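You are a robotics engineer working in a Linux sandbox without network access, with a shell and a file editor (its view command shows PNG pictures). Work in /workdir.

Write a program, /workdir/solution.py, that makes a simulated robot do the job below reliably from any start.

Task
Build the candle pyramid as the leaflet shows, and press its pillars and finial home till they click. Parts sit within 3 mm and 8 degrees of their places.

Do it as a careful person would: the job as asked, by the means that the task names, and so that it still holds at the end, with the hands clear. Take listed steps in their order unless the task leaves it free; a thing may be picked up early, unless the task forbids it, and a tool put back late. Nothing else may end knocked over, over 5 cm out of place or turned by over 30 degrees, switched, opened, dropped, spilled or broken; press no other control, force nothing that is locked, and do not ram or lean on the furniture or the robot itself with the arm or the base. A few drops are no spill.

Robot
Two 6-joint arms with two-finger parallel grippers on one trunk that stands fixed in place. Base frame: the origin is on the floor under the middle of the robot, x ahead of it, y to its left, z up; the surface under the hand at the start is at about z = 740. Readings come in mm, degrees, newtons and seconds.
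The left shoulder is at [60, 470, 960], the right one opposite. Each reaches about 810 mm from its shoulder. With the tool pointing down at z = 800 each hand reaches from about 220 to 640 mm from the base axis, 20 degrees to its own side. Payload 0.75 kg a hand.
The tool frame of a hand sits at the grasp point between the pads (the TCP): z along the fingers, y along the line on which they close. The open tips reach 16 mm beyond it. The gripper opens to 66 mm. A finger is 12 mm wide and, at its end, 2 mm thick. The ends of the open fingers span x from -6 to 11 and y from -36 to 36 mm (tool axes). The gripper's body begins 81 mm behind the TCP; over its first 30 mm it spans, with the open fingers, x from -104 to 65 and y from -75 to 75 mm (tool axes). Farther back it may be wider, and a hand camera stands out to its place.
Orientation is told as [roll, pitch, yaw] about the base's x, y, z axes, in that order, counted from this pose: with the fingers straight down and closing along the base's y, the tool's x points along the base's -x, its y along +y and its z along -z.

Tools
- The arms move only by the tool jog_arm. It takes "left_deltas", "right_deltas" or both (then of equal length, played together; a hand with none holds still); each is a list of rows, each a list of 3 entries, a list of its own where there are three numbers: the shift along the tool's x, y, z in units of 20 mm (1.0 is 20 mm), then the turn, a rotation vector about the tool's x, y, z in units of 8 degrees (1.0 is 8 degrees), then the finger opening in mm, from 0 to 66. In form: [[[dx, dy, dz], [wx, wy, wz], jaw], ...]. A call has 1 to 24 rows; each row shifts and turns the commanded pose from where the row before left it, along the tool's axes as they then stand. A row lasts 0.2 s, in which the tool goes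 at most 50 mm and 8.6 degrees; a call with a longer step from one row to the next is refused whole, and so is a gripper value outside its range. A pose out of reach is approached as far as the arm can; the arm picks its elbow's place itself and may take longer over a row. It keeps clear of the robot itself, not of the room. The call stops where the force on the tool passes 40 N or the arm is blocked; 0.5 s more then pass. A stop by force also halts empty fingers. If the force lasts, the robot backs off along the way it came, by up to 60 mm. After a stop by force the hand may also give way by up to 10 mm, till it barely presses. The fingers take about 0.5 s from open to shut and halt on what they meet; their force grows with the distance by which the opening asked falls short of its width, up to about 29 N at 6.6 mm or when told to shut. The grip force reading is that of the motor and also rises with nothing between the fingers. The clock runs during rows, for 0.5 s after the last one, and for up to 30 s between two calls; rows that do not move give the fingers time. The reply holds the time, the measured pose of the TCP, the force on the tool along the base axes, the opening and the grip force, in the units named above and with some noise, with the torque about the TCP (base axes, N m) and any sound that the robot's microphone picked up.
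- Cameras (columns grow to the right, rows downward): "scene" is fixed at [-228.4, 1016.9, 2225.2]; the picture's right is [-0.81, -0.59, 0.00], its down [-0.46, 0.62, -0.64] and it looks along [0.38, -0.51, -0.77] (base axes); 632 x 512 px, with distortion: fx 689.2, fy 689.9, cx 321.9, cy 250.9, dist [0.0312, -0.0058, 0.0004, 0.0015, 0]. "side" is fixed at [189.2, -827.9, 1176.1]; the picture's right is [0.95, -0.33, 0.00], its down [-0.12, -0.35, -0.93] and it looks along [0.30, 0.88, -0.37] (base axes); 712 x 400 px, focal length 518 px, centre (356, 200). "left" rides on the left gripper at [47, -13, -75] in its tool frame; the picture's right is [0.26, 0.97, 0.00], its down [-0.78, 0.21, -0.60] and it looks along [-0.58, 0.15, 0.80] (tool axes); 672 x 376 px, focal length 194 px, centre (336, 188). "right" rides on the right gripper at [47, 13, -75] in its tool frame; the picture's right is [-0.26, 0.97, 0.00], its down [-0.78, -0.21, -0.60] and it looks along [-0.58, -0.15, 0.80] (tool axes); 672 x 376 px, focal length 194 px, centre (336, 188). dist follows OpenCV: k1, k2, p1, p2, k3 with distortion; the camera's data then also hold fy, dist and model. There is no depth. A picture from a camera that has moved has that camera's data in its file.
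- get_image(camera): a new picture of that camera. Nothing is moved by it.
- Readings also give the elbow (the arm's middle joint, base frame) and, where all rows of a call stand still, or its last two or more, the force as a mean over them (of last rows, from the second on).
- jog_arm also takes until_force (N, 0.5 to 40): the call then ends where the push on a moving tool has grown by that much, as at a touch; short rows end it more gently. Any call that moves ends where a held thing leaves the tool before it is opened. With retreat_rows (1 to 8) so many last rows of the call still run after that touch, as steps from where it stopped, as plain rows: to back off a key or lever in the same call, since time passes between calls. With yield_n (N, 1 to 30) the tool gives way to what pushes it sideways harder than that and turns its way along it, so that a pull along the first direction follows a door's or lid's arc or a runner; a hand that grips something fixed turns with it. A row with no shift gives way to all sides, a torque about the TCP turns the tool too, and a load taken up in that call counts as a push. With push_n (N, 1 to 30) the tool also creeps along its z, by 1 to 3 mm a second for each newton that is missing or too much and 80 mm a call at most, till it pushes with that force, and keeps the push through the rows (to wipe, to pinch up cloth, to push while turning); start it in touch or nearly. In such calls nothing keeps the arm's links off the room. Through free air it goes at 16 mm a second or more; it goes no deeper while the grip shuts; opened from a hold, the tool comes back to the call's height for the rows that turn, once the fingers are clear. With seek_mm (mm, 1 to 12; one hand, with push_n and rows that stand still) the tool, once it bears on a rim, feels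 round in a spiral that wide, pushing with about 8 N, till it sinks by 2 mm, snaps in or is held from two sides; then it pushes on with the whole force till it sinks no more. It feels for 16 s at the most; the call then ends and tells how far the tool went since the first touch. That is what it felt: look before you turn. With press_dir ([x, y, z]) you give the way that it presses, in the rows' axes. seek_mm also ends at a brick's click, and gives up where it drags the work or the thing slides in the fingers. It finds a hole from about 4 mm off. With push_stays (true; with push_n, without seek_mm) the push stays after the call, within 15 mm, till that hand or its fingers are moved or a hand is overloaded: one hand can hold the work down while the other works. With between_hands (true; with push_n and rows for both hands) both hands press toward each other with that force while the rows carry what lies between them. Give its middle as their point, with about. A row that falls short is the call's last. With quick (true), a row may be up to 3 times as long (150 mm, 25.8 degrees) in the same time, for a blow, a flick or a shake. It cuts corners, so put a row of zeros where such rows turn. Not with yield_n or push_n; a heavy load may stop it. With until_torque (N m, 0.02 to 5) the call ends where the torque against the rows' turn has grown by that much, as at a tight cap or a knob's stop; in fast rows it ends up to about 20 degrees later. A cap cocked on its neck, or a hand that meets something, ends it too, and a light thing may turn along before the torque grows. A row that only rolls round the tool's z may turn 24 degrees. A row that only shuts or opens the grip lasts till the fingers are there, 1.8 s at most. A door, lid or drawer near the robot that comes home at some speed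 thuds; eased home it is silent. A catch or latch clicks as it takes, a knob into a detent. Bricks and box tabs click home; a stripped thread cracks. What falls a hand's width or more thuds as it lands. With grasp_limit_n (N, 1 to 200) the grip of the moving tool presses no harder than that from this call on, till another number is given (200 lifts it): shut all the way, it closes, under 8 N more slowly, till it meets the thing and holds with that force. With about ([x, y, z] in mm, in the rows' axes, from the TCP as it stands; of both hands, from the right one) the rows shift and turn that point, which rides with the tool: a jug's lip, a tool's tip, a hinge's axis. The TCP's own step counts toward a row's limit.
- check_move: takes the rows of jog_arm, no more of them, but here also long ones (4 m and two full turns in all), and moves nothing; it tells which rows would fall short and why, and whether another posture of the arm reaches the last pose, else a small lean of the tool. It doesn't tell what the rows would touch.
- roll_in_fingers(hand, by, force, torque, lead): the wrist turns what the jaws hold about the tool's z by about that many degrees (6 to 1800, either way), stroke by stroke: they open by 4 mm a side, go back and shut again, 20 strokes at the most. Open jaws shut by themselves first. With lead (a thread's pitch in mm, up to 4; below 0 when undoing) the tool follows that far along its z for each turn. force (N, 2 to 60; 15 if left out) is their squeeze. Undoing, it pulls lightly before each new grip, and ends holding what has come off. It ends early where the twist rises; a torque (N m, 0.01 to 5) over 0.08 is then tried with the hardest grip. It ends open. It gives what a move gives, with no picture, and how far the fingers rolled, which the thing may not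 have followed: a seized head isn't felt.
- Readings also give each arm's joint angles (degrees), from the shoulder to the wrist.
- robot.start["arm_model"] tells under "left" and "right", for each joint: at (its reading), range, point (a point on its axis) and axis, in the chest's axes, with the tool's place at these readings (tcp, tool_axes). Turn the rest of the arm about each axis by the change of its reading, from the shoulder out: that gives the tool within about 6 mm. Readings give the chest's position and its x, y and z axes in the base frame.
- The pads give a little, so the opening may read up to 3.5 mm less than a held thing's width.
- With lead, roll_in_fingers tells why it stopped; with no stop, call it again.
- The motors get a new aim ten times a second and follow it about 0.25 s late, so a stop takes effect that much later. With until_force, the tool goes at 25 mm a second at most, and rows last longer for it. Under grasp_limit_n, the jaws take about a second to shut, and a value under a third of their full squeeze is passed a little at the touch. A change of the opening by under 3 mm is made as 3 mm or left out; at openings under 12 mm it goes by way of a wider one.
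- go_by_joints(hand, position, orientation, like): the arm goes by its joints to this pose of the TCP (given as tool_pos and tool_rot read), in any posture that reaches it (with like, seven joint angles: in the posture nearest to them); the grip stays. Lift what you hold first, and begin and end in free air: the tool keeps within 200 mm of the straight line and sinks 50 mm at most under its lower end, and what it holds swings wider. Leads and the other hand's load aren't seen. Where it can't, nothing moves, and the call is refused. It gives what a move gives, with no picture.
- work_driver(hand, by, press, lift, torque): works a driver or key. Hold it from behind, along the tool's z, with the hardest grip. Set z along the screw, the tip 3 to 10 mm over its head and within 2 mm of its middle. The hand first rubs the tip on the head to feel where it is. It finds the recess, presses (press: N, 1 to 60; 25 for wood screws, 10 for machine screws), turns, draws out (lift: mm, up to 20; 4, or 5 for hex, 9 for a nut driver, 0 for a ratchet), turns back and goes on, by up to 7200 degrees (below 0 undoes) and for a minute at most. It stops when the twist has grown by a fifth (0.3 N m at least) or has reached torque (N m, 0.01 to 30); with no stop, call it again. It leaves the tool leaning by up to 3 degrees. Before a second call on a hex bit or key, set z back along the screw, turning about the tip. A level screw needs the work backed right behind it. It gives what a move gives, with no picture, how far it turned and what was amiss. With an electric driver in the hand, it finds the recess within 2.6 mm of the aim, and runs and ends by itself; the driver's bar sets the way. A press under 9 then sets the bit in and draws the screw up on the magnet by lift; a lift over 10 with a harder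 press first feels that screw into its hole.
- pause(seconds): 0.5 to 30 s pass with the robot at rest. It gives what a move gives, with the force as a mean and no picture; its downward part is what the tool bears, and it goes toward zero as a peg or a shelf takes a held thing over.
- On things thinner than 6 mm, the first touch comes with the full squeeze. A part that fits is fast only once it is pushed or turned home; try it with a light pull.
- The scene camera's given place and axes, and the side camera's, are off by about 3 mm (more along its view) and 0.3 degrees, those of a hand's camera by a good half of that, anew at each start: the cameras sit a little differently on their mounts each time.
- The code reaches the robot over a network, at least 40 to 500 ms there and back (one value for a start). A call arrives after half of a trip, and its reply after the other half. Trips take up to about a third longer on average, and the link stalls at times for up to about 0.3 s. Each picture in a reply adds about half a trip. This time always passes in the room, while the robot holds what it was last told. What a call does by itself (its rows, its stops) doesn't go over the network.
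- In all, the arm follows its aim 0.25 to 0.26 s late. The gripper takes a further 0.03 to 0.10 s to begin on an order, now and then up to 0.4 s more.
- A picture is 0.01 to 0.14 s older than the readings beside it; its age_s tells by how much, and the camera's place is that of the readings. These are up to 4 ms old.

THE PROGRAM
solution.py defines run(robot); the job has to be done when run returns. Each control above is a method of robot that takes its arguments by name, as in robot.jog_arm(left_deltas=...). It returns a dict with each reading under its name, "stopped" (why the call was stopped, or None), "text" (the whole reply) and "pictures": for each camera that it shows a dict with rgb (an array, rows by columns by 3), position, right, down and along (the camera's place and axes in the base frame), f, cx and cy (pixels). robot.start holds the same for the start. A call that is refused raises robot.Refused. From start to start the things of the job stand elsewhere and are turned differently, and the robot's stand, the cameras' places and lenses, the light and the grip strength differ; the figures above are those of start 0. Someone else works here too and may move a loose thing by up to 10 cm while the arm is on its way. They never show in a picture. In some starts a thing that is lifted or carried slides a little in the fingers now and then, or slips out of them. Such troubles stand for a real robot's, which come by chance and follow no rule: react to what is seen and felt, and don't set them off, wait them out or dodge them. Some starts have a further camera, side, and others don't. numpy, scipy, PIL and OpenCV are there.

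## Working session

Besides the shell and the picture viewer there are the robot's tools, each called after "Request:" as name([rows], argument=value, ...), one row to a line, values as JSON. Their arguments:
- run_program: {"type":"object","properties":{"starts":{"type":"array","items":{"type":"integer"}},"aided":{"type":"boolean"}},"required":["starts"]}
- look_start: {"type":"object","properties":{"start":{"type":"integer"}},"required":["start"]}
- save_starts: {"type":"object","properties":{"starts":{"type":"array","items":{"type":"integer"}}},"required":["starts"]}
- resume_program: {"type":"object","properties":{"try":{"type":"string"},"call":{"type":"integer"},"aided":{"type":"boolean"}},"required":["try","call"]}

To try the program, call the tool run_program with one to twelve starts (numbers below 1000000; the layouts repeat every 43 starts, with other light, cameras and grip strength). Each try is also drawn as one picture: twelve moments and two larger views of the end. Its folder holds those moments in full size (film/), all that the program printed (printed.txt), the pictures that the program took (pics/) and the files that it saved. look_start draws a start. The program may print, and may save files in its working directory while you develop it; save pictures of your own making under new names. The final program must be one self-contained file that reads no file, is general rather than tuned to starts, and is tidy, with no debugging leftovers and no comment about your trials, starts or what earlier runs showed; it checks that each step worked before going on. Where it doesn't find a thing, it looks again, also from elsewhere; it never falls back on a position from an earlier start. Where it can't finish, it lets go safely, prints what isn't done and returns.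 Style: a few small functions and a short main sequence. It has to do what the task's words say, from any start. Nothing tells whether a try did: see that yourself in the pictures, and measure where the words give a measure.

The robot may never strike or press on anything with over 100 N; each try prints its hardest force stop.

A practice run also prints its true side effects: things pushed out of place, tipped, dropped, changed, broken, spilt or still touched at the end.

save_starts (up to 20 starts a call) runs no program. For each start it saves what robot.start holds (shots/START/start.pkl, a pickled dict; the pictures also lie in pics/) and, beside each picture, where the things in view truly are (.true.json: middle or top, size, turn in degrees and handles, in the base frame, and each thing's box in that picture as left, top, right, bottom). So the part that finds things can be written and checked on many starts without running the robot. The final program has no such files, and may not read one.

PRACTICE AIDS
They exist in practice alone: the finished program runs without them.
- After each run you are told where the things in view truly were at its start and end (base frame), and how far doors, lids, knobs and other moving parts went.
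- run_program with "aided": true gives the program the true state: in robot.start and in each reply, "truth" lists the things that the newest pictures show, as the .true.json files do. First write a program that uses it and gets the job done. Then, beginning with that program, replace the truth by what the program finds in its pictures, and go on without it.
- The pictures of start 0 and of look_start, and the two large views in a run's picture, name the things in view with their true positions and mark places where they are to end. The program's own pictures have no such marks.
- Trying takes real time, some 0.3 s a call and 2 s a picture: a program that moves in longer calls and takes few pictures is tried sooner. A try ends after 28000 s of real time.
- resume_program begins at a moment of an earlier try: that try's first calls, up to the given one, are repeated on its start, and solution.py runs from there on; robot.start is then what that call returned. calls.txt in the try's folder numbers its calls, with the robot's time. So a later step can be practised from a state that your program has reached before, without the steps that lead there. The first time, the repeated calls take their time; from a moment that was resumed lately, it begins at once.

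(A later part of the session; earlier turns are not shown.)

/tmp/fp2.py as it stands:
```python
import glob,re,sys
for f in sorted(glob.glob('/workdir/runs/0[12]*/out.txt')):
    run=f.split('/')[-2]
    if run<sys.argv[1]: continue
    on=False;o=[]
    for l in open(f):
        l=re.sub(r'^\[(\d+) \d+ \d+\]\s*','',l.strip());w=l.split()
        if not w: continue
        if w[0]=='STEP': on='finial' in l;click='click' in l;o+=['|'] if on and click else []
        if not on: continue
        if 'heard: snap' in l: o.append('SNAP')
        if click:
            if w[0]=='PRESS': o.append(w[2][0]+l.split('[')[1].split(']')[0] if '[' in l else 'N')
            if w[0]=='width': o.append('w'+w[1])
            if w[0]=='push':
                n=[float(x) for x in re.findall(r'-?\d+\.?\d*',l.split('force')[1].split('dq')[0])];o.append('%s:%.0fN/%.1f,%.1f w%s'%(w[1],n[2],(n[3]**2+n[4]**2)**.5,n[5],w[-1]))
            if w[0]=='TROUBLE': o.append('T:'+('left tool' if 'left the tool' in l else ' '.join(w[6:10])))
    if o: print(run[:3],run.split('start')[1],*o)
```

Request:
run_program(starts=[442,443,444,445,446,447,448,449,450,451,452,453])

```text
start 442: the program ran to its end; ended at 1436 s after 794 calls; force stops 0; side effects: none; picture: runs/024_start442/film.png
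truly, at the start (base frame, mm): pyramid base middle [495.0, 41.0, 755.0], turned -95.0 degrees; turntable middle [361.0, -169.0, 769.0], turned -171.0 degrees; wooden fir middle [324.0, -300.0, 776.0], turned 33.0 degrees; toadstool middle [371.0, -420.0, 770.0], turned -123.0 degrees; snowman middle [397.0, -295.0, 774.0], turned 13.0 degrees; pyramid candle middle [505.0, -208.0, 782.0], turned -92.0 degrees; pyramid candle middle [502.0, -270.0, 782.0], turned -92.0 degrees; pyramid candle middle [500.0, -332.0, 782.0], turned -92.0 degrees; pyramid candle middle [498.0, -394.0, 782.0], turned -92.0 degrees; brass spindle middle [580.0, -401.0, 817.0], turned -92.0 degrees; yoke middle [527.0, 285.0, 761.0], turned -3.0 degrees; rotor hub middle [333.0, 217.0, 762.0], turned -72.0 degrees; vane middle [325.0, 294.0, 754.0], turned -6.0 degrees; vane middle [400.0, 396.0, 766.0], turned -93.0 degrees; vane middle [448.0, 394.0, 766.0], turned -93.0 degrees; vane middle [496.0, 391.0, 766.0], turned -93.0 degrees
truly, at the end (base frame, mm): pyramid base middle [342.0, -2.0, 755.0], turned -86.0 degrees; turntable middle [342.0, -2.0, 777.0], turned 115.0 degrees; wooden fir middle [358.0, 25.0, 806.0], turned 99.0 degrees; toadstool middle [312.0, -2.0, 801.0], turned 178.0 degrees; snowman middle [358.0, -29.0, 804.0], turned -60.0 degrees; pyramid candle middle [406.0, -48.0, 790.0], turned -111.0 degrees; pyramid candle middle [279.0, 43.0, 790.0], turned -100.0 degrees; pyramid candle middle [286.0, -56.0, 790.0], turned -118.0 degrees; pyramid candle middle [399.0, 52.0, 790.0], turned -121.0 degrees; brass spindle middle [343.0, -2.0, 846.0], turned -123.0 degrees; yoke middle [342.0, -2.0, 875.0], turned -86.0 degrees; rotor hub middle [343.0, -2.0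, 914.0], turned -156.0 degrees; vane middle [392.0, -38.0, 922.0], turned -36.0 degrees; vane middle [349.0, 57.0, 923.0], turned 84.0 degrees; vane middle [398.0, 22.0, 923.0], turned 24.0 degrees; vane middle [289.0, -28.0, 924.0], turned -156.0 degrees
Not done: the seat of a candle, the seat of a candle, the seat of a candle, the seat of a candle, the seat of a pillar, and what comes after.
ok 1436.3

start 443: the program ran to its end; ended at 1097 s after 688 calls; force stops 0; side effects: none; picture: runs/024_start443/film.png
truly, at the start (base frame, mm): pyramid base middle [575.0, 69.0, 755.0], turned -92.0 degrees; turntable middle [382.0, -217.0, 769.0], turned 14.0 degrees; wooden fir middle [647.0, -209.0, 776.0], turned 128.0 degrees; toadstool middle [471.0, -360.0, 770.0], turned -122.0 degrees; snowman middle [482.0, -297.0, 774.0], turned -14.0 degrees; pyramid candle middle [563.0, -146.0, 782.0], turned -94.0 degrees; pyramid candle middle [559.0, -208.0, 782.0], turned -94.0 degrees; pyramid candle middle [555.0, -270.0, 782.0], turned -94.0 degrees; pyramid candle middle [551.0, -332.0, 782.0], turned -94.0 degrees; brass spindle middle [632.0, -341.0, 817.0], turned -94.0 degrees; yoke middle [576.0, 330.0, 761.0], turned -6.0 degrees; rotor hub middle [409.0, 283.0, 762.0], turned -24.0 degrees; vane middle [408.0, 453.0, 766.0], turned -96.0 degrees; vane middle [456.0, 448.0, 766.0], turned -96.0 degrees; vane middle [503.0, 443.0, 766.0], turned -96.0 degrees; vane middle [551.0, 438.0, 766.0], turned -96.0 degrees
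truly, at the end (base frame, mm): pyramid base middle [409.0, 31.0, 755.0], turned -72.0 degrees; turntable middle [409.0, 31.0, 777.0], turned -15.0 degrees; wooden fir middle [420.0, 2.0, 806.0], turned 130.0 degrees; toadstool middle [429.0, 55.0, 801.0], turned -150.0 degrees; snowman middle [379.0, 36.0, 804.0], turned -67.0 degrees; pyramid candle middle [482.0, 2.0, 790.0], turned -92.0 degrees; pyramid candle middle [336.0, 59.0, 790.0], turned -73.0 degrees; pyramid candle middle [368.0, -35.0, 790.0], turned -68.0 degrees; pyramid candle middle [450.0, 97.0, 790.0], turned -101.0 degrees; brass spindle middle [409.0, 31.0, 846.0], turned -57.0 degrees; yoke middle [409.0, 31.0, 875.0], turned -72.0 degrees; rotor hub middle [409.0, 30.0, 914.0], turned -133.0 degrees; vane middle [467.0, 16.0, 923.0], turned -13.0 degrees; vane middle [450.0, 73.0, 924.0], turned 47.0 degrees; vane middle [350.0, 43.0, 923.0], turned 167.0 degrees; vane middle [367.0, -14.0, 923.0], turned -133.0 degrees
The pyramid is built.
ok 1097.1

start 444: the program ran to its end; ended at 1072 s after 691 calls; force stops 0; side effects: none; picture: runs/024_start444/film.png
truly, at the start (base frame, mm): pyramid base middle [536.0, 42.0, 755.0], turned -86.0 degrees; turntable middle [390.0, -134.0, 769.0], turned -16.0 degrees; wooden fir middle [364.0, -362.0, 776.0], turned 67.0 degrees; toadstool middle [465.0, -323.0, 770.0], turned 133.0 degrees; snowman middle [480.0, -372.0, 766.0], turned 117.0 degrees; pyramid candle middle [528.0, -138.0, 782.0], turned -90.0 degrees; pyramid candle middle [528.0, -200.0, 782.0], turned -90.0 degrees; pyramid candle middle [528.0, -262.0, 782.0], turned -90.0 degrees; pyramid candle middle [528.0, -324.0, 782.0], turned -90.0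 degrees; brass spindle middle [610.0, -328.0, 817.0], turned -90.0 degrees; yoke middle [585.0, 328.0, 761.0], turned -5.0 degrees; rotor hub middle [427.0, 349.0, 762.0], turned -128.0 degrees; vane middle [414.0, 449.0, 766.0], turned -95.0 degrees; vane middle [462.0, 444.0, 766.0], turned -95.0 degrees; vane middle [510.0, 440.0, 766.0], turned -95.0 degrees; vane middle [558.0, 436.0, 766.0], turned -95.0 degrees
truly, at the end (base frame, mm): pyramid base middle [409.0, 71.0, 755.0], turned -73.0 degrees; turntable middle [409.0, 71.0, 777.0], turned -67.0 degrees; wooden fir middle [394.0, 99.0, 807.0], turned 38.0 degrees; toadstool middle [392.0, 45.0, 800.0], turned 123.0 degrees; snowman middle [440.0, 70.0, 804.0], turned 97.0 degrees; pyramid candle middle [336.0, 101.0, 790.0], turned -30.0 degrees; pyramid candle middle [481.0, 41.0, 790.0], turned -108.0 degrees; pyramid candle middle [366.0, 5.0, 790.0], turned -23.0 degrees; pyramid candle middle [451.0, 137.0, 790.0], turned -132.0 degrees; brass spindle middle [409.0, 71.0, 846.0], turned -24.0 degrees; yoke middle [409.0, 71.0, 875.0], turned -73.0 degrees; rotor hub middle [410.0, 71.0, 914.0], turned -145.0 degrees; vane middle [404.0, 131.0, 923.0], turned 95.0 degrees; vane middle [415.0, 11.0, 923.0], turned -85.0 degrees; vane middle [459.0, 106.0, 923.0], turned 35.0 degrees; vane middle [464.0, 45.0, 923.0], turned -25.0 degrees
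The pyramid is built.
ok 1071.5

start 445: the program ran to its end; ended at 1245 s after 815 calls; force stops 0; side effects: none; picture: runs/024_start445/film.png
truly, at the start (base frame, mm): pyramid base middle [565.0, 22.0, 755.0], turned -177.0 degrees; turntable middle [395.0, -246.0, 769.0], turned -19.0 degrees; wooden fir middle [397.0, -471.0, 768.0], turned 96.0 degrees; toadstool middle [494.0, -442.0, 770.0], turned 127.0 degrees; snowman middle [451.0, -354.0, 774.0], turned 43.0 degrees; pyramid candle middle [545.0, -240.0, 782.0], turned -90.0 degrees; pyramid candle middle [545.0, -302.0, 782.0], turned -90.0 degrees; pyramid candle middle [545.0, -364.0, 782.0], turned -90.0 degrees; pyramid candle middle [545.0, -426.0, 782.0], turned -90.0 degrees; brass spindle middle [627.0, -430.0, 817.0], turned -90.0 degrees; yoke middle [588.0, 236.0, 761.0], turned -1.0 degrees; rotor hub middle [422.0, 224.0, 762.0], turned -32.0 degrees; vane middle [366.0, 356.0, 750.0], turned 53.0 degrees; vane middle [458.0, 344.0, 766.0], turned -91.0 degrees; vane middle [506.0, 343.0, 766.0], turned -91.0 degrees; vane middle [554.0, 342.0, 766.0], turned -91.0 degrees
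truly, at the end (base frame, mm): pyramid base middle [402.0, 26.0, 755.0], turned 156.0 degrees; turntable middle [402.0, 26.0, 777.0], turned 47.0 degrees; wooden fir middle [432.0, 22.0, 806.0], turned -158.0 degrees; toadstool middle [391.0, 55.0, 800.0], turned 129.0 degrees; snowman middle [383.0, 2.0, 804.0], turned 131.0 degrees; pyramid candle middle [381.0, 102.0, 790.0], turned -3.0 degrees; pyramid candle middle [472.0, 61.0, 790.0], turned -9.0 degrees; pyramid candle middle [423.0, -49.0, 790.0], turned -24.0 degrees; pyramid candle middle [332.0, -8.0, 790.0], turned -10.0 degrees; brass spindle middle [402.0, 26.0, 846.0], turned -47.0 degrees; yoke middle [402.0, 26.0, 875.0], turned -24.0 degrees; rotor hub middle [403.0, 25.0, 914.0], turned -29.0 degrees; vane middle [404.0, -35.0, 922.0], turned -89.0 degrees; vane middle [402.0, 85.0, 924.0], turned 91.0 degrees; vane middle [456.0, -4.0, 922.0], turned -29.0 degrees; vane middle [351.0, -6.0, 923.0], turned -149.0 degrees
The pyramid is built.
ok 1244.6

start 446: the program ran to its end; ended at 845 s after 650 calls; force stops 0; side effects: none; picture: runs/024_start446/film.png
truly, at the start (base frame, mm): pyramid base middle [542.0, 47.0, 755.0], turned -1.0 degrees; turntable middle [366.0, -157.0, 769.0], turned 62.0 degrees; wooden fir middle [377.0, -352.0, 776.0], turned 21.0 degrees; toadstool middle [435.0, -290.0, 770.0], turned -174.0 degrees; snowman middle [486.0, -359.0, 774.0], turned -152.0 degrees; pyramid candle middle [527.0, -138.0, 782.0], turned -86.0 degrees; pyramid candle middle [531.0, -200.0, 782.0], turned -86.0 degrees; pyramid candle middle [536.0, -261.0, 782.0], turned -86.0 degrees; pyramid candle middle [540.0, -323.0, 782.0], turned -86.0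 degrees; brass spindle middle [622.0, -322.0, 817.0], turned -86.0 degrees; yoke middle [583.0, 321.0, 761.0], turned -2.0 degrees; rotor hub middle [382.0, 329.0, 762.0], turned 117.0 degrees; vane middle [407.0, 432.0, 766.0], turned -92.0 degrees; vane middle [455.0, 431.0, 766.0], turned -92.0 degrees; vane middle [503.0, 429.0, 766.0], turned -92.0 degrees; vane middle [551.0, 427.0, 766.0], turned -92.0 degrees
truly, at the end (base frame, mm): pyramid base middle [410.0, 44.0, 755.0], turned -31.0 degrees; turntable middle [410.0, 44.0, 777.0], turned 126.0 degrees; wooden fir middle [380.0, 38.0, 806.0], turned -4.0 degrees; toadstool middle [430.0, 21.0, 800.0], turned -81.0 degrees; snowman middle [420.0, 73.0, 804.0], turned -70.0 degrees; pyramid candle middle [422.0, -33.0, 790.0], turned -72.0 degrees; pyramid candle middle [336.0, 18.0, 790.0], turned -37.0 degrees; pyramid candle middle [397.0, 121.0, 790.0], turned -97.0 degrees; pyramid candle middle [484.0, 70.0, 790.0], turned 14.0 degrees; brass spindle middle [410.0, 44.0, 846.0], turned -45.0 degrees; yoke middle [410.0, 44.0, 875.0], turned -31.0 degrees; rotor hub middle [410.0, 42.0, 914.0], turned -22.0 degrees; vane middle [354.0, 65.0, 923.0], turned 158.0 degrees; vane middle [457.0, 80.0, 923.0], turned 38.0 degrees; vane middle [418.0, -17.0, 922.0], turned -82.0 degrees; vane middle [363.0, 5.0, 923.0], turned -142.0 degrees
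The pyramid is built.
ok 844.8

start 447: the program ran to its end; ended at 1450 s after 813 calls; force stops 0; side effects: none; picture: runs/024_start447/film.png
truly, at the start (base frame, mm): pyramid base middle [566.0, -17.0, 755.0], turned -3.0 degrees; turntable middle [412.0, -310.0, 769.0], turned -81.0 degrees; wooden fir middle [393.0, -414.0, 776.0], turned -81.0 degrees; toadstool middle [455.0, -384.0, 770.0], turned 123.0 degrees; snowman middle [498.0, -433.0, 774.0], turned 13.0 degrees; pyramid candle middle [526.0, -257.0, 782.0], turned -81.0 degrees; pyramid candle middle [535.0, -319.0, 782.0], turned -81.0 degrees; pyramid candle middle [544.0, -380.0, 782.0], turned -81.0 degrees; pyramid candle middle [554.0, -441.0, 782.0], turned -81.0 degrees; brass spindle middle [636.0, -432.0, 817.0], turned -81.0 degrees; yoke middle [574.0, 235.0, 761.0], turned 6.0 degrees; rotor hub middle [400.0, 140.0, 762.0], turned 70.0 degrees; vane middle [384.0, 321.0, 766.0], turned -84.0 degrees; vane middle [432.0, 326.0, 766.0], turned -84.0 degrees; vane middle [479.0, 331.0, 766.0], turned -84.0 degrees; vane middle [527.0, 336.0, 766.0], turned -84.0 degrees
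truly, at the end (base frame, mm): pyramid base middle [416.0, -25.0, 755.0], turned -34.0 degrees; turntable middle [416.0, -25.0, 777.0], turned 11.0 degrees; wooden fir middle [386.0, -33.0, 806.0], turned 32.0 degrees; toadstool middle [438.0, -46.0, 801.0], turned -138.0 degrees; snowman middle [423.0, 5.0, 804.0], turned 139.0 degrees; pyramid candle middle [408.0, 53.0, 790.0], turned -45.0 degrees; pyramid candle middle [424.0, -102.0, 790.0], turned -38.0 degrees; pyramid candle middle [341.0, -46.0, 790.0], turned -21.0 degrees; pyramid candle middle [491.0, -3.0, 790.0], turned 10.0 degrees; brass spindle middle [416.0, -24.0, 846.0], turned -20.0 degrees; yoke middle [416.0, -24.0, 875.0], turned -34.0 degrees; rotor hub middle [417.0, -23.0, 914.0], turned 31.0 degrees; vane middle [415.0, 37.0, 922.0], turned 91.0 degrees; vane middle [364.0, 6.0, 923.0], turned 151.0 degrees; vane middle [418.0, -83.0, 924.0], turned -89.0 degrees; vane middle [468.0, 8.0, 922.0], turned 31.0 degrees
The pyramid is built.
ok 1450.1

start 448: the program ran to its end; ended at 1402 s after 815 calls; force stops 0; side effects: pyramid vane on the floor; picture: runs/024_start448/film.png
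truly, at the start (base frame, mm): pyramid base middle [551.0, -45.0, 755.0], turned -81.0 degrees; turntable middle [395.0, -259.0, 769.0], turned -49.0 degrees; wooden fir middle [367.0, -409.0, 776.0], turned -123.0 degrees; toadstool middle [429.0, -405.0, 770.0], turned -61.0 degrees; snowman middle [413.0, -531.0, 751.0], turned 0.0 degrees; pyramid candle middle [539.0, -244.0, 782.0], turned -89.0 degrees; pyramid candle middle [541.0, -306.0, 782.0], turned -89.0 degrees; pyramid candle middle [542.0, -368.0, 782.0], turned -89.0 degrees; pyramid candle middle [544.0, -430.0, 782.0], turned -89.0 degrees; brass spindle middle [626.0, -431.0, 817.0], turned -89.0 degrees; yoke middle [576.0, 214.0, 761.0], turned 2.0 degrees; rotor hub middle [374.0, 172.0, 762.0], turned -175.0 degrees; vane middle [342.0, 264.0, 750.0], turned -98.0 degrees; vane middle [440.0, 314.0, 766.0], turned -88.0 degrees; vane middle [488.0, 316.0, 766.0], turned -88.0 degrees; vane middle [536.0, 317.0, 766.0], turned -88.0 degrees
truly, at the end (base frame, mm): pyramid base middle [408.0, -11.0, 755.0], turned -30.0 degrees; turntable middle [408.0, -11.0, 777.0], turned 22.0 degrees; wooden fir middle [434.0, -28.0, 806.0], turned -34.0 degrees; toadstool middle [410.0, 20.0, 800.0], turned 41.0 degrees; snowman middle [381.0, -25.0, 804.0], turned 36.0 degrees; pyramid candle middle [482.0, 16.0, 790.0], turned -18.0 degrees; pyramid candle middle [395.0, 66.0, 790.0], turned 12.0 degrees; pyramid candle middle [335.0, -38.0, 790.0], turned -37.0 degrees; pyramid candle middle [422.0, -88.0, 790.0], turned -36.0 degrees; brass spindle middle [408.0, -11.0, 846.0], turned -41.0 degrees; yoke middle [408.0, -11.0, 875.0], turned -30.0 degrees; rotor hub middle [408.0, -10.0,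 914.0], turned 100.0 degrees; vane middle [454.0, 29.0, 923.0], turned 40.0 degrees; vane middle [397.0, 49.0, 923.0], turned 100.0 degrees; vane middle [351.0, 10.0, 923.0], turned 160.0 degrees; vane middle [419.0, -69.0, 923.0], turned -80.0 degrees
The pyramid is built.
ok 1401.5

start 449: the program ran to its end; ended at 1505 s after 840 calls; force stops 0; side effects: none; picture: runs/024_start449/film.png
truly, at the start (base frame, mm): pyramid base middle [572.0, -80.0, 755.0], turned 178.0 degrees; turntable middle [376.0, -279.0, 769.0], turned 176.0 degrees; wooden fir middle [372.0, -376.0, 776.0], turned -5.0 degrees; toadstool middle [516.0, -526.0, 762.0], turned -108.0 degrees; snowman middle [461.0, -409.0, 774.0], turned 11.0 degrees; pyramid candle middle [545.0, -290.0, 782.0], turned -90.0 degrees; pyramid candle middle [545.0, -352.0, 782.0], turned -90.0 degrees; pyramid candle middle [545.0, -414.0, 782.0], turned -90.0 degrees; pyramid candle middle [545.0, -476.0, 782.0], turned -90.0 degrees; brass spindle middle [627.0, -480.0, 817.0], turned -90.0 degrees; yoke middle [579.0, 190.0, 761.0], turned 7.0 degrees; rotor hub middle [418.0, 111.0, 762.0], turned -60.0 degrees; vane middle [388.0, 272.0, 766.0], turned -83.0 degrees; vane middle [435.0, 278.0, 766.0], turned -83.0 degrees; vane middle [644.0, 99.0, 754.0], turned 43.0 degrees; vane middle [531.0, 290.0, 766.0], turned -83.0 degrees
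truly, at the end (base frame, mm): pyramid base middle [417.0, -48.0, 755.0], turned 149.0 degrees; turntable middle [417.0, -48.0, 777.0], turned 110.0 degrees; wooden fir middle [431.0, -76.0, 806.0], turned -62.0 degrees; toadstool middle [435.0, -23.0, 800.0], turned -104.0 degrees; snowman middle [387.0, -45.0, 804.0], turned 122.0 degrees; pyramid candle middle [491.0, -22.0, 790.0], turned -108.0 degrees; pyramid candle middle [406.0, 29.0, 790.0], turned -80.0 degrees; pyramid candle middle [343.0, -74.0, 790.0], turned -62.0 degrees; pyramid candle middle [429.0, -125.0, 790.0], turned -52.0 degrees; brass spindle middle [418.0, -48.0, 846.0], turned -56.0 degrees; yoke middle [418.0, -48.0, 875.0], turned -31.0 degrees; rotor hub middle [418.0, -47.0, 914.0], turned 143.0 degrees; vane middle [474.0, -24.0, 922.0], turned 23.0 degrees; vane middle [370.0, -11.0, 923.0], turned 143.0 degrees; vane middle [426.0, 13.0, 923.0], turned 83.0 degrees; vane middle [412.0, -107.0, 923.0], turned -97.0 degrees
The pyramid is built.
ok 1504.8

start 450: the program ran to its end; ended at 1021 s after 640 calls; force stops 0; side effects: none; picture: runs/024_start450/film.png
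truly, at the start (base frame, mm): pyramid base middle [535.0, 42.0, 755.0], turned -92.0 degrees; turntable middle [437.0, -178.0, 769.0], turned 135.0 degrees; wooden fir middle [377.0, -311.0, 776.0], turned 17.0 degrees; toadstool middle [451.0, -361.0, 770.0], turned 49.0 degrees; snowman middle [416.0, -270.0, 774.0], turned -2.0 degrees; pyramid candle middle [538.0, -144.0, 782.0], turned -95.0 degrees; pyramid candle middle [533.0, -206.0, 782.0], turned -95.0 degrees; pyramid candle middle [527.0, -267.0, 782.0], turned -95.0 degrees; pyramid candle middle [522.0, -329.0, 782.0], turned -95.0 degrees; brass spindle middle [604.0, -340.0, 817.0], turned -95.0 degrees; yoke middle [582.0, 285.0, 761.0], turned -3.0 degrees; rotor hub middle [366.0, 295.0, 760.0], turned -160.0 degrees; vane middle [408.0, 399.0, 766.0], turned -93.0 degrees; vane middle [455.0, 397.0, 766.0], turned -93.0 degrees; vane middle [503.0, 394.0, 766.0], turned -93.0 degrees; vane middle [551.0, 392.0, 766.0], turned -93.0 degrees
truly, at the end (base frame, mm): pyramid base middle [410.0, 36.0, 755.0], turned -71.0 degrees; turntable middle [410.0, 36.0, 777.0], turned 106.0 degrees; wooden fir middle [430.0, 60.0, 806.0], turned -13.0 degrees; toadstool middle [380.0, 41.0, 800.0], turned 21.0 degrees; snowman middle [421.0, 8.0, 804.0], turned -26.0 degrees; pyramid candle middle [483.0, 9.0, 790.0], turned -97.0 degrees; pyramid candle middle [337.0, 65.0, 790.0], turned -82.0 degrees; pyramid candle middle [370.0, -30.0, 790.0], turned -70.0 degrees; pyramid candle middle [450.0, 103.0, 790.0], turned -101.0 degrees; brass spindle middle [410.0, 37.0, 846.0], turned -50.0 degrees; yoke middle [410.0, 37.0, 875.0], turned -71.0 degrees; rotor hub middle [411.0, 37.0, 914.0],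 turned -66.0 degrees; vane middle [351.0, 44.0, 923.0], turned 174.0 degrees; vane middle [446.0, 86.0, 922.0], turned 54.0 degrees; vane middle [435.0, -18.0, 923.0], turned -66.0 degrees; vane middle [471.0, 31.0, 923.0], turned -6.0 degrees
The pyramid is built.
ok 1020.9

start 451: the program ran to its end; ended at 942 s after 663 calls; force stops 0; side effects: none; picture: runs/024_start451/film.png
truly, at the start (base frame, mm): pyramid base middle [461.0, 51.0, 755.0], turned -93.0 degrees; turntable middle [332.0, -132.0, 769.0], turned -34.0 degrees; wooden fir middle [523.0, -298.0, 776.0], turned -1.0 degrees; toadstool middle [376.0, -353.0, 770.0], turned -108.0 degrees; snowman middle [327.0, -274.0, 774.0], turned -90.0 degrees; pyramid candle middle [423.0, -156.0, 782.0], turned -91.0 degrees; pyramid candle middle [422.0, -218.0, 782.0], turned -91.0 degrees; pyramid candle middle [421.0, -280.0, 782.0], turned -91.0 degrees; pyramid candle middle [421.0, -342.0, 782.0], turned -91.0 degrees; brass spindle middle [503.0, -347.0, 817.0], turned -91.0 degrees; yoke middle [476.0, 332.0, 761.0], turned 2.0 degrees; rotor hub middle [257.0, 324.0, 760.0], turned 114.0 degrees; vane middle [292.0, 430.0, 766.0], turned -88.0 degrees; vane middle [340.0, 432.0, 766.0], turned -88.0 degrees; vane middle [387.0, 434.0, 766.0], turned -88.0 degrees; vane middle [435.0, 436.0, 766.0], turned -88.0 degrees
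truly, at the end (base frame, mm): pyramid base middle [333.0, 27.0, 755.0], turned -51.0 degrees; turntable middle [333.0, 27.0, 777.0], turned 20.0 degrees; wooden fir middle [336.0, 57.0, 807.0], turned -109.0 degrees; toadstool middle [305.0, 14.0, 800.0], turned 6.0 degrees; snowman middle [358.0, 9.0, 804.0], turned -150.0 degrees; pyramid candle middle [349.0, 103.0, 790.0], turned -20.0 degrees; pyramid candle middle [411.0, 25.0, 790.0], turned -6.0 degrees; pyramid candle middle [255.0, 28.0, 790.0], turned -5.0 degrees; pyramid candle middle [317.0, -50.0, 790.0], turned -100.0 degrees; brass spindle middle [333.0, 26.0, 846.0], turned -16.0 degrees; yoke middle [334.0, 26.0, 875.0], turned -51.0 degrees; rotor hub middle [334.0, 25.0, 914.0], turned -9.0 degrees; vane middle [296.0, -22.0, 923.0], turned -129.0 degrees; vane middle [393.0, 16.0, 923.0], turned -9.0 degrees; vane middle [274.0, 34.0, 923.0], turned 171.0 degrees; vane middle [371.0, 72.0, 924.0], turned 51.0 degrees
The pyramid is built.
ok 942.3

start 452: the program ran to its end; ended at 1280 s after 797 calls; force stops 0; side effects: none; picture: runs/024_start452/film.png
truly, at the start (base frame, mm): pyramid base middle [597.0, -18.0, 755.0], turned 6.0 degrees; turntable middle [412.0, -220.0, 769.0], turned 95.0 degrees; wooden fir middle [397.0, -480.0, 750.0], turned -178.0 degrees; toadstool middle [490.0, -412.0, 770.0], turned 74.0 degrees; snowman middle [469.0, -346.0, 774.0], turned 38.0 degrees; pyramid candle middle [584.0, -196.0, 782.0], turned -91.0 degrees; pyramid candle middle [583.0, -258.0, 782.0], turned -91.0 degrees; pyramid candle middle [581.0, -320.0, 782.0], turned -91.0 degrees; pyramid candle middle [579.0, -382.0, 782.0], turned -91.0 degrees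; brass spindle middle [661.0, -388.0, 817.0], turned -91.0 degrees; yoke middle [620.0, 265.0, 761.0], turned 0.0 degrees; rotor hub middle [421.0, 236.0, 762.0], turned 125.0 degrees; vane middle [440.0, 370.0, 766.0], turned -90.0 degrees; vane middle [488.0, 370.0, 766.0], turned -90.0 degrees; vane middle [536.0, 370.0, 766.0], turned -90.0 degrees; vane middle [598.0, 404.0, 751.0], turned -100.0 degrees
truly, at the end (base frame, mm): pyramid base middle [457.0, 26.0, 755.0], turned -31.0 degrees; turntable middle [457.0, 26.0, 777.0], turned 65.0 degrees; wooden fir middle [487.0, 31.0, 806.0], turned -9.0 degrees; toadstool middle [437.0, 49.0, 801.0], turned 77.0 degrees; snowman middle [446.0, -3.0, 804.0], turned 31.0 degrees; pyramid candle middle [468.0, -52.0, 790.0], turned -78.0 degrees; pyramid candle middle [383.0, 1.0, 790.0], turned -74.0 degrees; pyramid candle middle [445.0, 103.0, 790.0], turned -112.0 degrees; pyramid candle middle [531.0, 51.0, 790.0], turned -102.0 degrees; brass spindle middle [457.0, 25.0, 846.0], turned 13.0 degrees; yoke middle [457.0, 25.0, 875.0], turned -31.0 degrees; rotor hub middle [458.0, 25.0, 914.0], turned 163.0 degrees; vane middle [414.0, -16.0, 923.0], turned -137.0 degrees; vane middle [502.0, 66.0, 923.0], turned 43.0 degrees; vane middle [471.0, -34.0, 923.0], turned -77.0 degrees; vane middle [401.0, 43.0, 924.0], turned 163.0 degrees
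The pyramid is built.
ok 1279.4

start 453: the program ran to its end; ended at 1481 s after 772 calls; force stops 0; side effects: none; picture: runs/024_start453/film.png
truly, at the start (base frame, mm): pyramid base middle [524.0, 122.0, 755.0], turned -80.0 degrees; turntable middle [327.0, -196.0, 769.0], turned 126.0 degrees; wooden fir middle [617.0, -70.0, 768.0], turned -148.0 degrees; toadstool middle [416.0, -410.0, 750.0], turned 150.0 degrees; snowman middle [418.0, -196.0, 774.0], turned 7.0 degrees; pyramid candle middle [491.0, -96.0, 782.0], turned -92.0 degrees; pyramid candle middle [488.0, -158.0, 782.0], turned -92.0 degrees; pyramid candle middle [485.0, -220.0, 782.0], turned -92.0 degrees; pyramid candle middle [483.0, -282.0, 782.0], turned -92.0 degrees; brass spindle middle [565.0, -289.0, 817.0], turned -92.0 degrees; yoke middle [518.0, 361.0, 761.0], turned 1.0 degrees; rotor hub middle [331.0, 272.0, 762.0], turned 95.0 degrees; vane middle [335.0, 462.0, 766.0], turned -89.0 degrees; vane middle [383.0, 463.0, 766.0], turned -89.0 degrees; vane middle [431.0, 464.0, 766.0], turned -89.0 degrees; vane middle [479.0, 465.0, 766.0], turned -89.0 degrees
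truly, at the end (base frame, mm): pyramid base middle [359.0, 55.0, 755.0], turned -53.0 degrees; turntable middle [359.0, 55.0, 777.0], turned 90.0 degrees; wooden fir middle [331.0, 68.0, 807.0], turned -144.0 degrees; toadstool middle [362.0, 25.0, 800.0], turned -162.0 degrees; snowman middle [384.0, 73.0, 804.0], turned -17.0 degrees; pyramid candle middle [437.0, 52.0, 790.0], turned -106.0 degrees; pyramid candle middle [342.0, -21.0, 790.0], turned -83.0 degrees; pyramid candle middle [281.0, 58.0, 790.0], turned -95.0 degrees; pyramid candle middle [376.0, 132.0, 790.0], turned -100.0 degrees; brass spindle middle [359.0, 55.0, 846.0], turned -42.0 degrees; yoke middle [359.0, 55.0, 875.0], turned -52.0 degrees; rotor hub middle [360.0, 54.0, 914.0], turned 137.0 degrees; vane middle [316.0, 95.0, 924.0], turned 137.0 degrees; vane middle [418.0, 72.0, 923.0], turned 17.0 degrees; vane middle [347.0, -5.0, 923.0], turned -103.0 degrees; vane middle [374.0, 113.0, 924.0], turned 77.0 degrees
The pyramid is built.
ok 1480.7
```

```bash
cd /workdir; cat > /tmp/sum.sh <<'EOF'
#!/bin/bash
for d in /workdir/runs/$1_start*; do s=${d##*start}; echo "== $s snaps $(grep -c 'heard:.*snap' $d/out.txt) thuds $(grep -c 'heard:.*thud' $d/out.txt) $(tail -1 $d/out.txt | cut -d']' -f1)]"; grep "TROUBLE\|GIVING\|Traceback\|thud" $d/out.txt | sed -E 's/^\[([0-9]+) [0-9]+ [0-9]+\] +(TROUBLE )?/\1 /' | cut -c1-${W:-75} | tr '\n' ';'; echo; done
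EOF
chmod +x /tmp/sum.sh; /tmp/sum.sh 024; python3 /tmp/fp2.py 024 | cut -c1-300
```

```text
== 442 snaps 3 thuds 0 [792 1430 5680]
555 vane 6 the hands can't meet;593 vane 6 stopped in row 12 (right hand): the held thing left the tool; th;598 vane 6 it isn't where it was;602 vane 6 it isn't where it was;644 vane 6 something is in the way;
== 443 snaps 3 thuds 0 [686 1092 4169]

== 444 snaps 3 thuds 0 [689 1066 3978]
598 finial 1 it isn't where it was;622 finial 1 it didn't stay where it was put;
== 445 snaps 3 thuds 0 [815 1245 4773]

== 446 snaps 3 thuds 0 [648 840 3278]

== 447 snaps 3 thuds 0 [811 1444 5483]
724 finial 1 out of reach;
== 448 snaps 3 thuds 1 [813 1396 5038]
398 vane 1 the fingers are held up;412 vane 1 the fingers are held up;590 vane 6 the grip missed;614 vane 6 it isn't where it was;616 >> stopped in row 4 (left hand): the held thing left the tool; the comm;621 vane 6 it slipped out of the fingers;727 GIVING UP vane 6;731 finial 1 it lies the other way round;
== 449 snaps 3 thuds 0 [838 1498 5638]

== 450 snaps 3 thuds 0 [638 1015 3818]
311 the click of pillar 2 it didn't click;
== 451 snaps 3 thuds 0 [661 938 3600]
518 vane 6 out of reach;632 the click of finial 1 stopped in row 3 (left hand): the held thing left;645 the click of finial 1 stopped in row 4 (left hand): the held thing left;
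== 452 snaps 3 thuds 0 [795 1274 4901]
35 the base it didn't stay where it was put;
== 453 snaps 3 thuds 0 [772 1481 5287]
104 toadstool 1 the grip missed;115 toadstool 1 the grip missed;146 toadstool 1 the grip missed;163 toadstool 1 the grip missed;176 toadstool 1 the grip missed;
024 442 SNAP
024 443 SNAP
024 444 | l 0.08  0.12 -0.99 w6.4 SNAP 8:16N/1.3,-1.0 w6.8
024 445 | l 0.08  0.23 -0.97 w5.6 SNAP 8:17N/1.2,-1.5 w6.0
024 446 | l 0.08 -0.11 -0.99 w5.1 SNAP 8:13N/2.1,-2.7 w6.2
024 447 | r 0.19  0.15 -0.97 SNAP w4.9
024 448 | r-0.06 -0.23 -0.97 w5.8 8:14N/2.4,-1.1 w6.1 14:18N/4.3,-2.6 w6.8 SNAP 20:29N/1.9,-3.2 w6.8
024 449 | r-0.04 -0.13 -0.99 SNAP w6.0
024 450 | l 0.11 -0.21 -0.97 w4.1 SNAP 8:13N/2.5,-1.4 w4.1
024 451 | l 0.02  0.14 -0.99 w6.8 T:left tool | l-0.09 -0.11 -0.99 w4.4 8:10N/1.2,-1.9 w5.3 14:17N/1.2,-3.1 w6.1 SNAP 20:24N/0.3,-5.0 w7.1 T:left tool
024 452 | l 0.19  0.28 -0.94 w5.3 8:15N/2.7,-0.7 w5.6 14:20N/3.7,-1.7 w6.2 SNAP 20:30N/3.1,-2.5 w6.2
024 453 | l-0.02  0.14 -0.99 SNAP w4.5
```

```bash
cd /workdir; W=190 /tmp/lg 024 448 380 416 zzzz | grep -v "moved?.*[0-9] \[" ; echo ...; W=190 /tmp/lg 024 448 578 640 zzzz
```

```text
380 near vane (233, 0.52) [12.41 27.03 -24.57 1.09 0.13 -0.25]
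380 twin vane 0.66 0.55 -0.5
382 near vane (255, 0.53) [8.18 10.5 -9.77 0.22 -0.19 0.08]
383 close [-0. 1.62 0.14 -0.31 0.2 -0.13]
384 close [-0.19 0.14 -0.27 -0.05 0. -0.17]
385 width 1.1 1.6
387 held (177, 0.63) [1.32 0.11 0.4 -0.42 0.85 0.08] 1.1 None
387 onward right 1.18 (5, array([6. , 0. , 12.5]), array([0.31, 0. , -0.95]), 25.0)
387 meeting 1.98 [319. 223. 947.] (array([-7., 6., 121., -54., 89., -133.]), array([-0.44, -0.76, -0.48])) (array([78., 53., 50., -71., 34., 21.]), array([0.66, 0.66, -0.34]))
390 held (177, 0.61) [0.04 0.03 0.1 0. -0.23 0.1] 1.1 None
392 near vane (128, 0.52) [22.28 30.09 2.58 2.3 0.67 -0.26]
394 near vane (157, 0.42) [14.21 9.68 1.85 0.87 0.6 -0.45]
395 close [2.22 -10.49 -0.02 0.6 -0.04 1.22]
396 close [2.39 -9.92 -0.31 0.6 0.01 0.69]
397 close [2.31 -9.74 -0.05 0.61 0.13 0.85]
398 TROUBLE vane 1 the fingers are held up
401 STEP vane 1
401 onward right 1.18 (5, array([6. , 0. , 12.5]), array([0.31, 0. , -0.95]), 25.0)
401 meeting 1.97 [320. 163. 947.] (array([-18., 16., 107., -53., 93., -134.]), array([-0.61, -0.63, -0.48])) (array([81., 47., 61., -77., 49., 35.]), array([0.81, 0.47, -0.34]))
402 astray [0.61 1.52 -0.88 -0.35 0.22 -0.68]
404 moved? vane 188.0 0.38 -> 0.63 YES [2.86 -0.13 -2.8 -0.08 5.05 -0.12]
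404 held (188, 0.62) [0.53 -0.06 -0.27 -0.14 5.5 -0.1] 1.1 None
406 near vane (140, 0.51) [35.65 20.04 -3.07 1.25 -0.56 -0.42]
408 near vane (153, 0.46) [18.55 9.56 0.57 1.23 -0.15 -0.16]
409 close [8.34 -10.51 8.33 1.03 0.87 0.94]
410 close [9.42 -9.83 7.89 0.89 1.23 0.33]
411 close [9.38 -9.72 7.83 0.91 1.21 1.08]
412 TROUBLE vane 1 the fingers are held up
415 STEP vane 1
415 onward right 1.18 (5, array([6. , 0. , 12.5]), array([0.31, 0. , -0.95]), 25.0)
415 meeting 2.22 [321. 102. 953.] (array([-24., 26., 103., -64., 93., -107.]), array([-0.65, -0.69, -0.31])) (array([83., 45., 66., -75., 64., 12.]), array([0.91, 0.24, -0.34]))
...
578 at [0. -0. -17.5] [0.2 -0.29 2.98 -0.11 -0.06 0.1] [4.2 -6.7 3.4]
581 left (134, 0.48) True
581 SITS vane [-0.02 -0.15 0.7 1.78]
581 STEP vane 6
581 PASS 250 inf None
581 turns 14.2 {}
581 PLAN vane left 14.18 [10. 0. 12.5] [0.31 -0. -0.95] [-20. 49. 80. 53. 26. -155.]
581 PASS 1586 6.61 ('left', 29, array([9.5, 0.8, 13.8]), array([0.21, -0.17, -0.96]), 1.5)
584 near vane (156, 0.43) [11.13 -8.34 -32.41 -0.2 -0.23 0.19]
584 twin vane 0.68 0.64 0.02
586 near vane (173, 0.40) [5.5 -5.58 -12.99 -0.14 -0.47 -0.47]
586 moved? vane 187.0 0.41 -> 0.5 YES [-0.56 1.42 1.08 -1.4 0.07 -1.83]
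587 close [-0.77 -2.29 0.75 0.4 0.17 0.35]
588 close [0.12 -2.39 0.57 0.39 0.37 0.31]
589 close [-0.48 -1.16 0.58 0.16 -0.09 0.09]
590 width 0.0 29
590 TROUBLE vane 6 the grip missed
598 twin vane 0.82 0.72 -0.99
598 found vane [675. 342. 754.] [0.12 -0.94 0.31]
598 STEP vane 6
598 PASS 250 inf None
598 turns inf {}
598 PLAN vane None inf
598 PASS 1586 8.64 ('left', 10, array([0. , -1.5, -9.]), array([0.45, 0.12, -0.89]), 3)
600 near vane (230, 0.64) [17.48 2.26 -27.52 0.31 0.69 -0.15]
600 twin vane 0.75 0.62 -1.26
602 near vane (254, 0.49) [9.33 2.58 -12.71 0.14 0.09 0.33]
603 close [0.38 2.59 4.32 -0.09 -0.18 -0.61]
604 close [2.11 3.56 3.5 -0.15 0.51 -0.49]
605 close [2.32 3.49 3.26 -0.1 0.65 -0.1]
606 width 8.6 10
608 doubted ('vane', 307, 0.09)
608 moved? vane 348.0 0.09 -> 0.11 [4.01 0.19 -4.21 1.17 10.13 -3.86]
608 moved? vane 348.0 0.09 -> 0.11 [4.01 0.19 -4.21 1.17 10.13 -3.86]
608 moved? vane 345.0 0.09 -> 0.27 [4.09 0.56 -6.1 2.93 15.44 -3.85]
608 moved? vane 349.0 0.09 -> 0.05 [6.08 0.28 -3.18 0.35 -0.02 -1.21]
608 moved? vane 337.0 0.09 -> 0.12 [6.96 0.25 -2.38 0.17 43.93 -1.41]
608 moved? vane 265.0 0.09 -> 0.12 [-7.06 0.04 4.2 -2.25 -52.89 -1.86]
608 moved? vane 289.0 0.09 -> 0.38 YES [3.51 3.3 -3.4 13.24 14.04 2.98]
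608 held (289, 0.37) [1.59 3.12 5.98 13.24 14.04 2.98] 8.6 None
608 turns inf {}
608 onward right 0.03 (1.6, array([66. , -4.65, 7.21]), array([-0.21, 0.76, 0.62]), 25.0)
608 meeting 1.48 [266. 276. 966.] (array([-18., 3., 116., -38., 95., 127.]), array([-0.61, -0.44, -0.65])) (array([73., 52., 43., -19., 33., -36.]), array([0.41, 0.71, -0.57]))
610 held (289, 0.50) [0.04 0.02 -0.07 -0.04 -0.07 -0.07] 8.6 None
612 near vane (169, 0.24) [19.33 26.34 -12.35 -1.75 1.61 0.16]
612 moved? vane 158.0 0.25 -> 0.42 YES [1.75 -1.17 0.68 -5.92 15.7 2.85]
614 doubted ('vane', 173, 0.18)
614 near vane (173, 0.17) [8.18 14.62 0.98 0.98 -0.17 -0.08]
614 moved? vane 187.0 0.18 -> 0.3 [0.3 3.11 0.74 -1.74 8.59 -0.7]
614 TROUBLE vane 6 it isn't where it was
616 >> stopped in row 4 (left hand): the held thing left the tool; the commanded pose is now the measured one heard: thud, thud stopped in row 4 (left hand): the held thing left the tool; th
617 STEP vane 6
617 turns inf {}
617 onward right 0.27 (1.6, array([66. , -4.65, 7.21]), array([-0.21, 0.76, 0.62]), 25.0)
617 meeting 1.5 [251. -212. 916.] (array([-82., 52., 49., 43., 37., -4.]), array([0.5 , -0.64, -0.58])) (array([14., 0., 141., 90., 66., 100.]), array([0. , 0.94, -0.34]))
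619 astray [2.07 -0.06 -0.87 -1.68 0.92 1.33]
620 astray [-0.45 -1.61 0.53 0.04 -0.42 -0.32]
621 doubted ('vane', 314, 0.06)
621 TROUBLE vane 6 it slipped out of the fingers
630 found vane None None
630 STEP vane 6
```

```bash
cd /workdir; wc -l src/*; diff -r src /tmp/src_024 && echo same; /tmp/sum.sh 024
```

```text
    65 src/p1_geo.py
   117 src/p2_shapes.py
    58 src/p3_parts.txt
   105 src/p3z_nodes.py
   206 src/p4_view.py
   237 src/p5_arm.py
   300 src/p6_fit.py
   330 src/p7_plan.py
   381 src/p8_shop.py
   775 src/p9_skills.py
  2574 total
same
== 442 snaps 3 thuds 0 [792 1430 5680]
555 vane 6 the hands can't meet;593 vane 6 stopped in row 12 (right hand): the held thing left the tool; th;598 vane 6 it isn't where it was;602 vane 6 it isn't where it was;644 vane 6 something is in the way;
== 443 snaps 3 thuds 0 [686 1092 4169]

== 444 snaps 3 thuds 0 [689 1066 3978]
598 finial 1 it isn't where it was;622 finial 1 it didn't stay where it was put;
== 445 snaps 3 thuds 0 [815 1245 4773]

== 446 snaps 3 thuds 0 [648 840 3278]

== 447 snaps 3 thuds 0 [811 1444 5483]
724 finial 1 out of reach;
== 448 snaps 3 thuds 1 [813 1396 5038]
398 vane 1 the fingers are held up;412 vane 1 the fingers are held up;590 vane 6 the grip missed;614 vane 6 it isn't where it was;616 >> stopped in row 4 (left hand): the held thing left the tool; the comm;621 vane 6 it slipped out of the fingers;727 GIVING UP vane 6;731 finial 1 it lies the other way round;
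== 449 snaps 3 thuds 0 [838 1498 5638]

== 450 snaps 3 thuds 0 [638 1015 3818]
311 the click of pillar 2 it didn't click;
== 451 snaps 3 thuds 0 [661 938 3600]
518 vane 6 out of reach;632 the click of finial 1 stopped in row 3 (left hand): the held thing left;645 the click of finial 1 stopped in row 4 (left hand): the held thing left;
== 452 snaps 3 thuds 0 [795 1274 4901]
35 the base it didn't stay where it was put;
== 453 snaps 3 thuds 0 [772 1481 5287]
104 toadstool 1 the grip missed;115 toadstool 1 the grip missed;146 toadstool 1 the grip missed;163 toadstool 1 the grip missed;176 toadstool 1 the grip missed;
```

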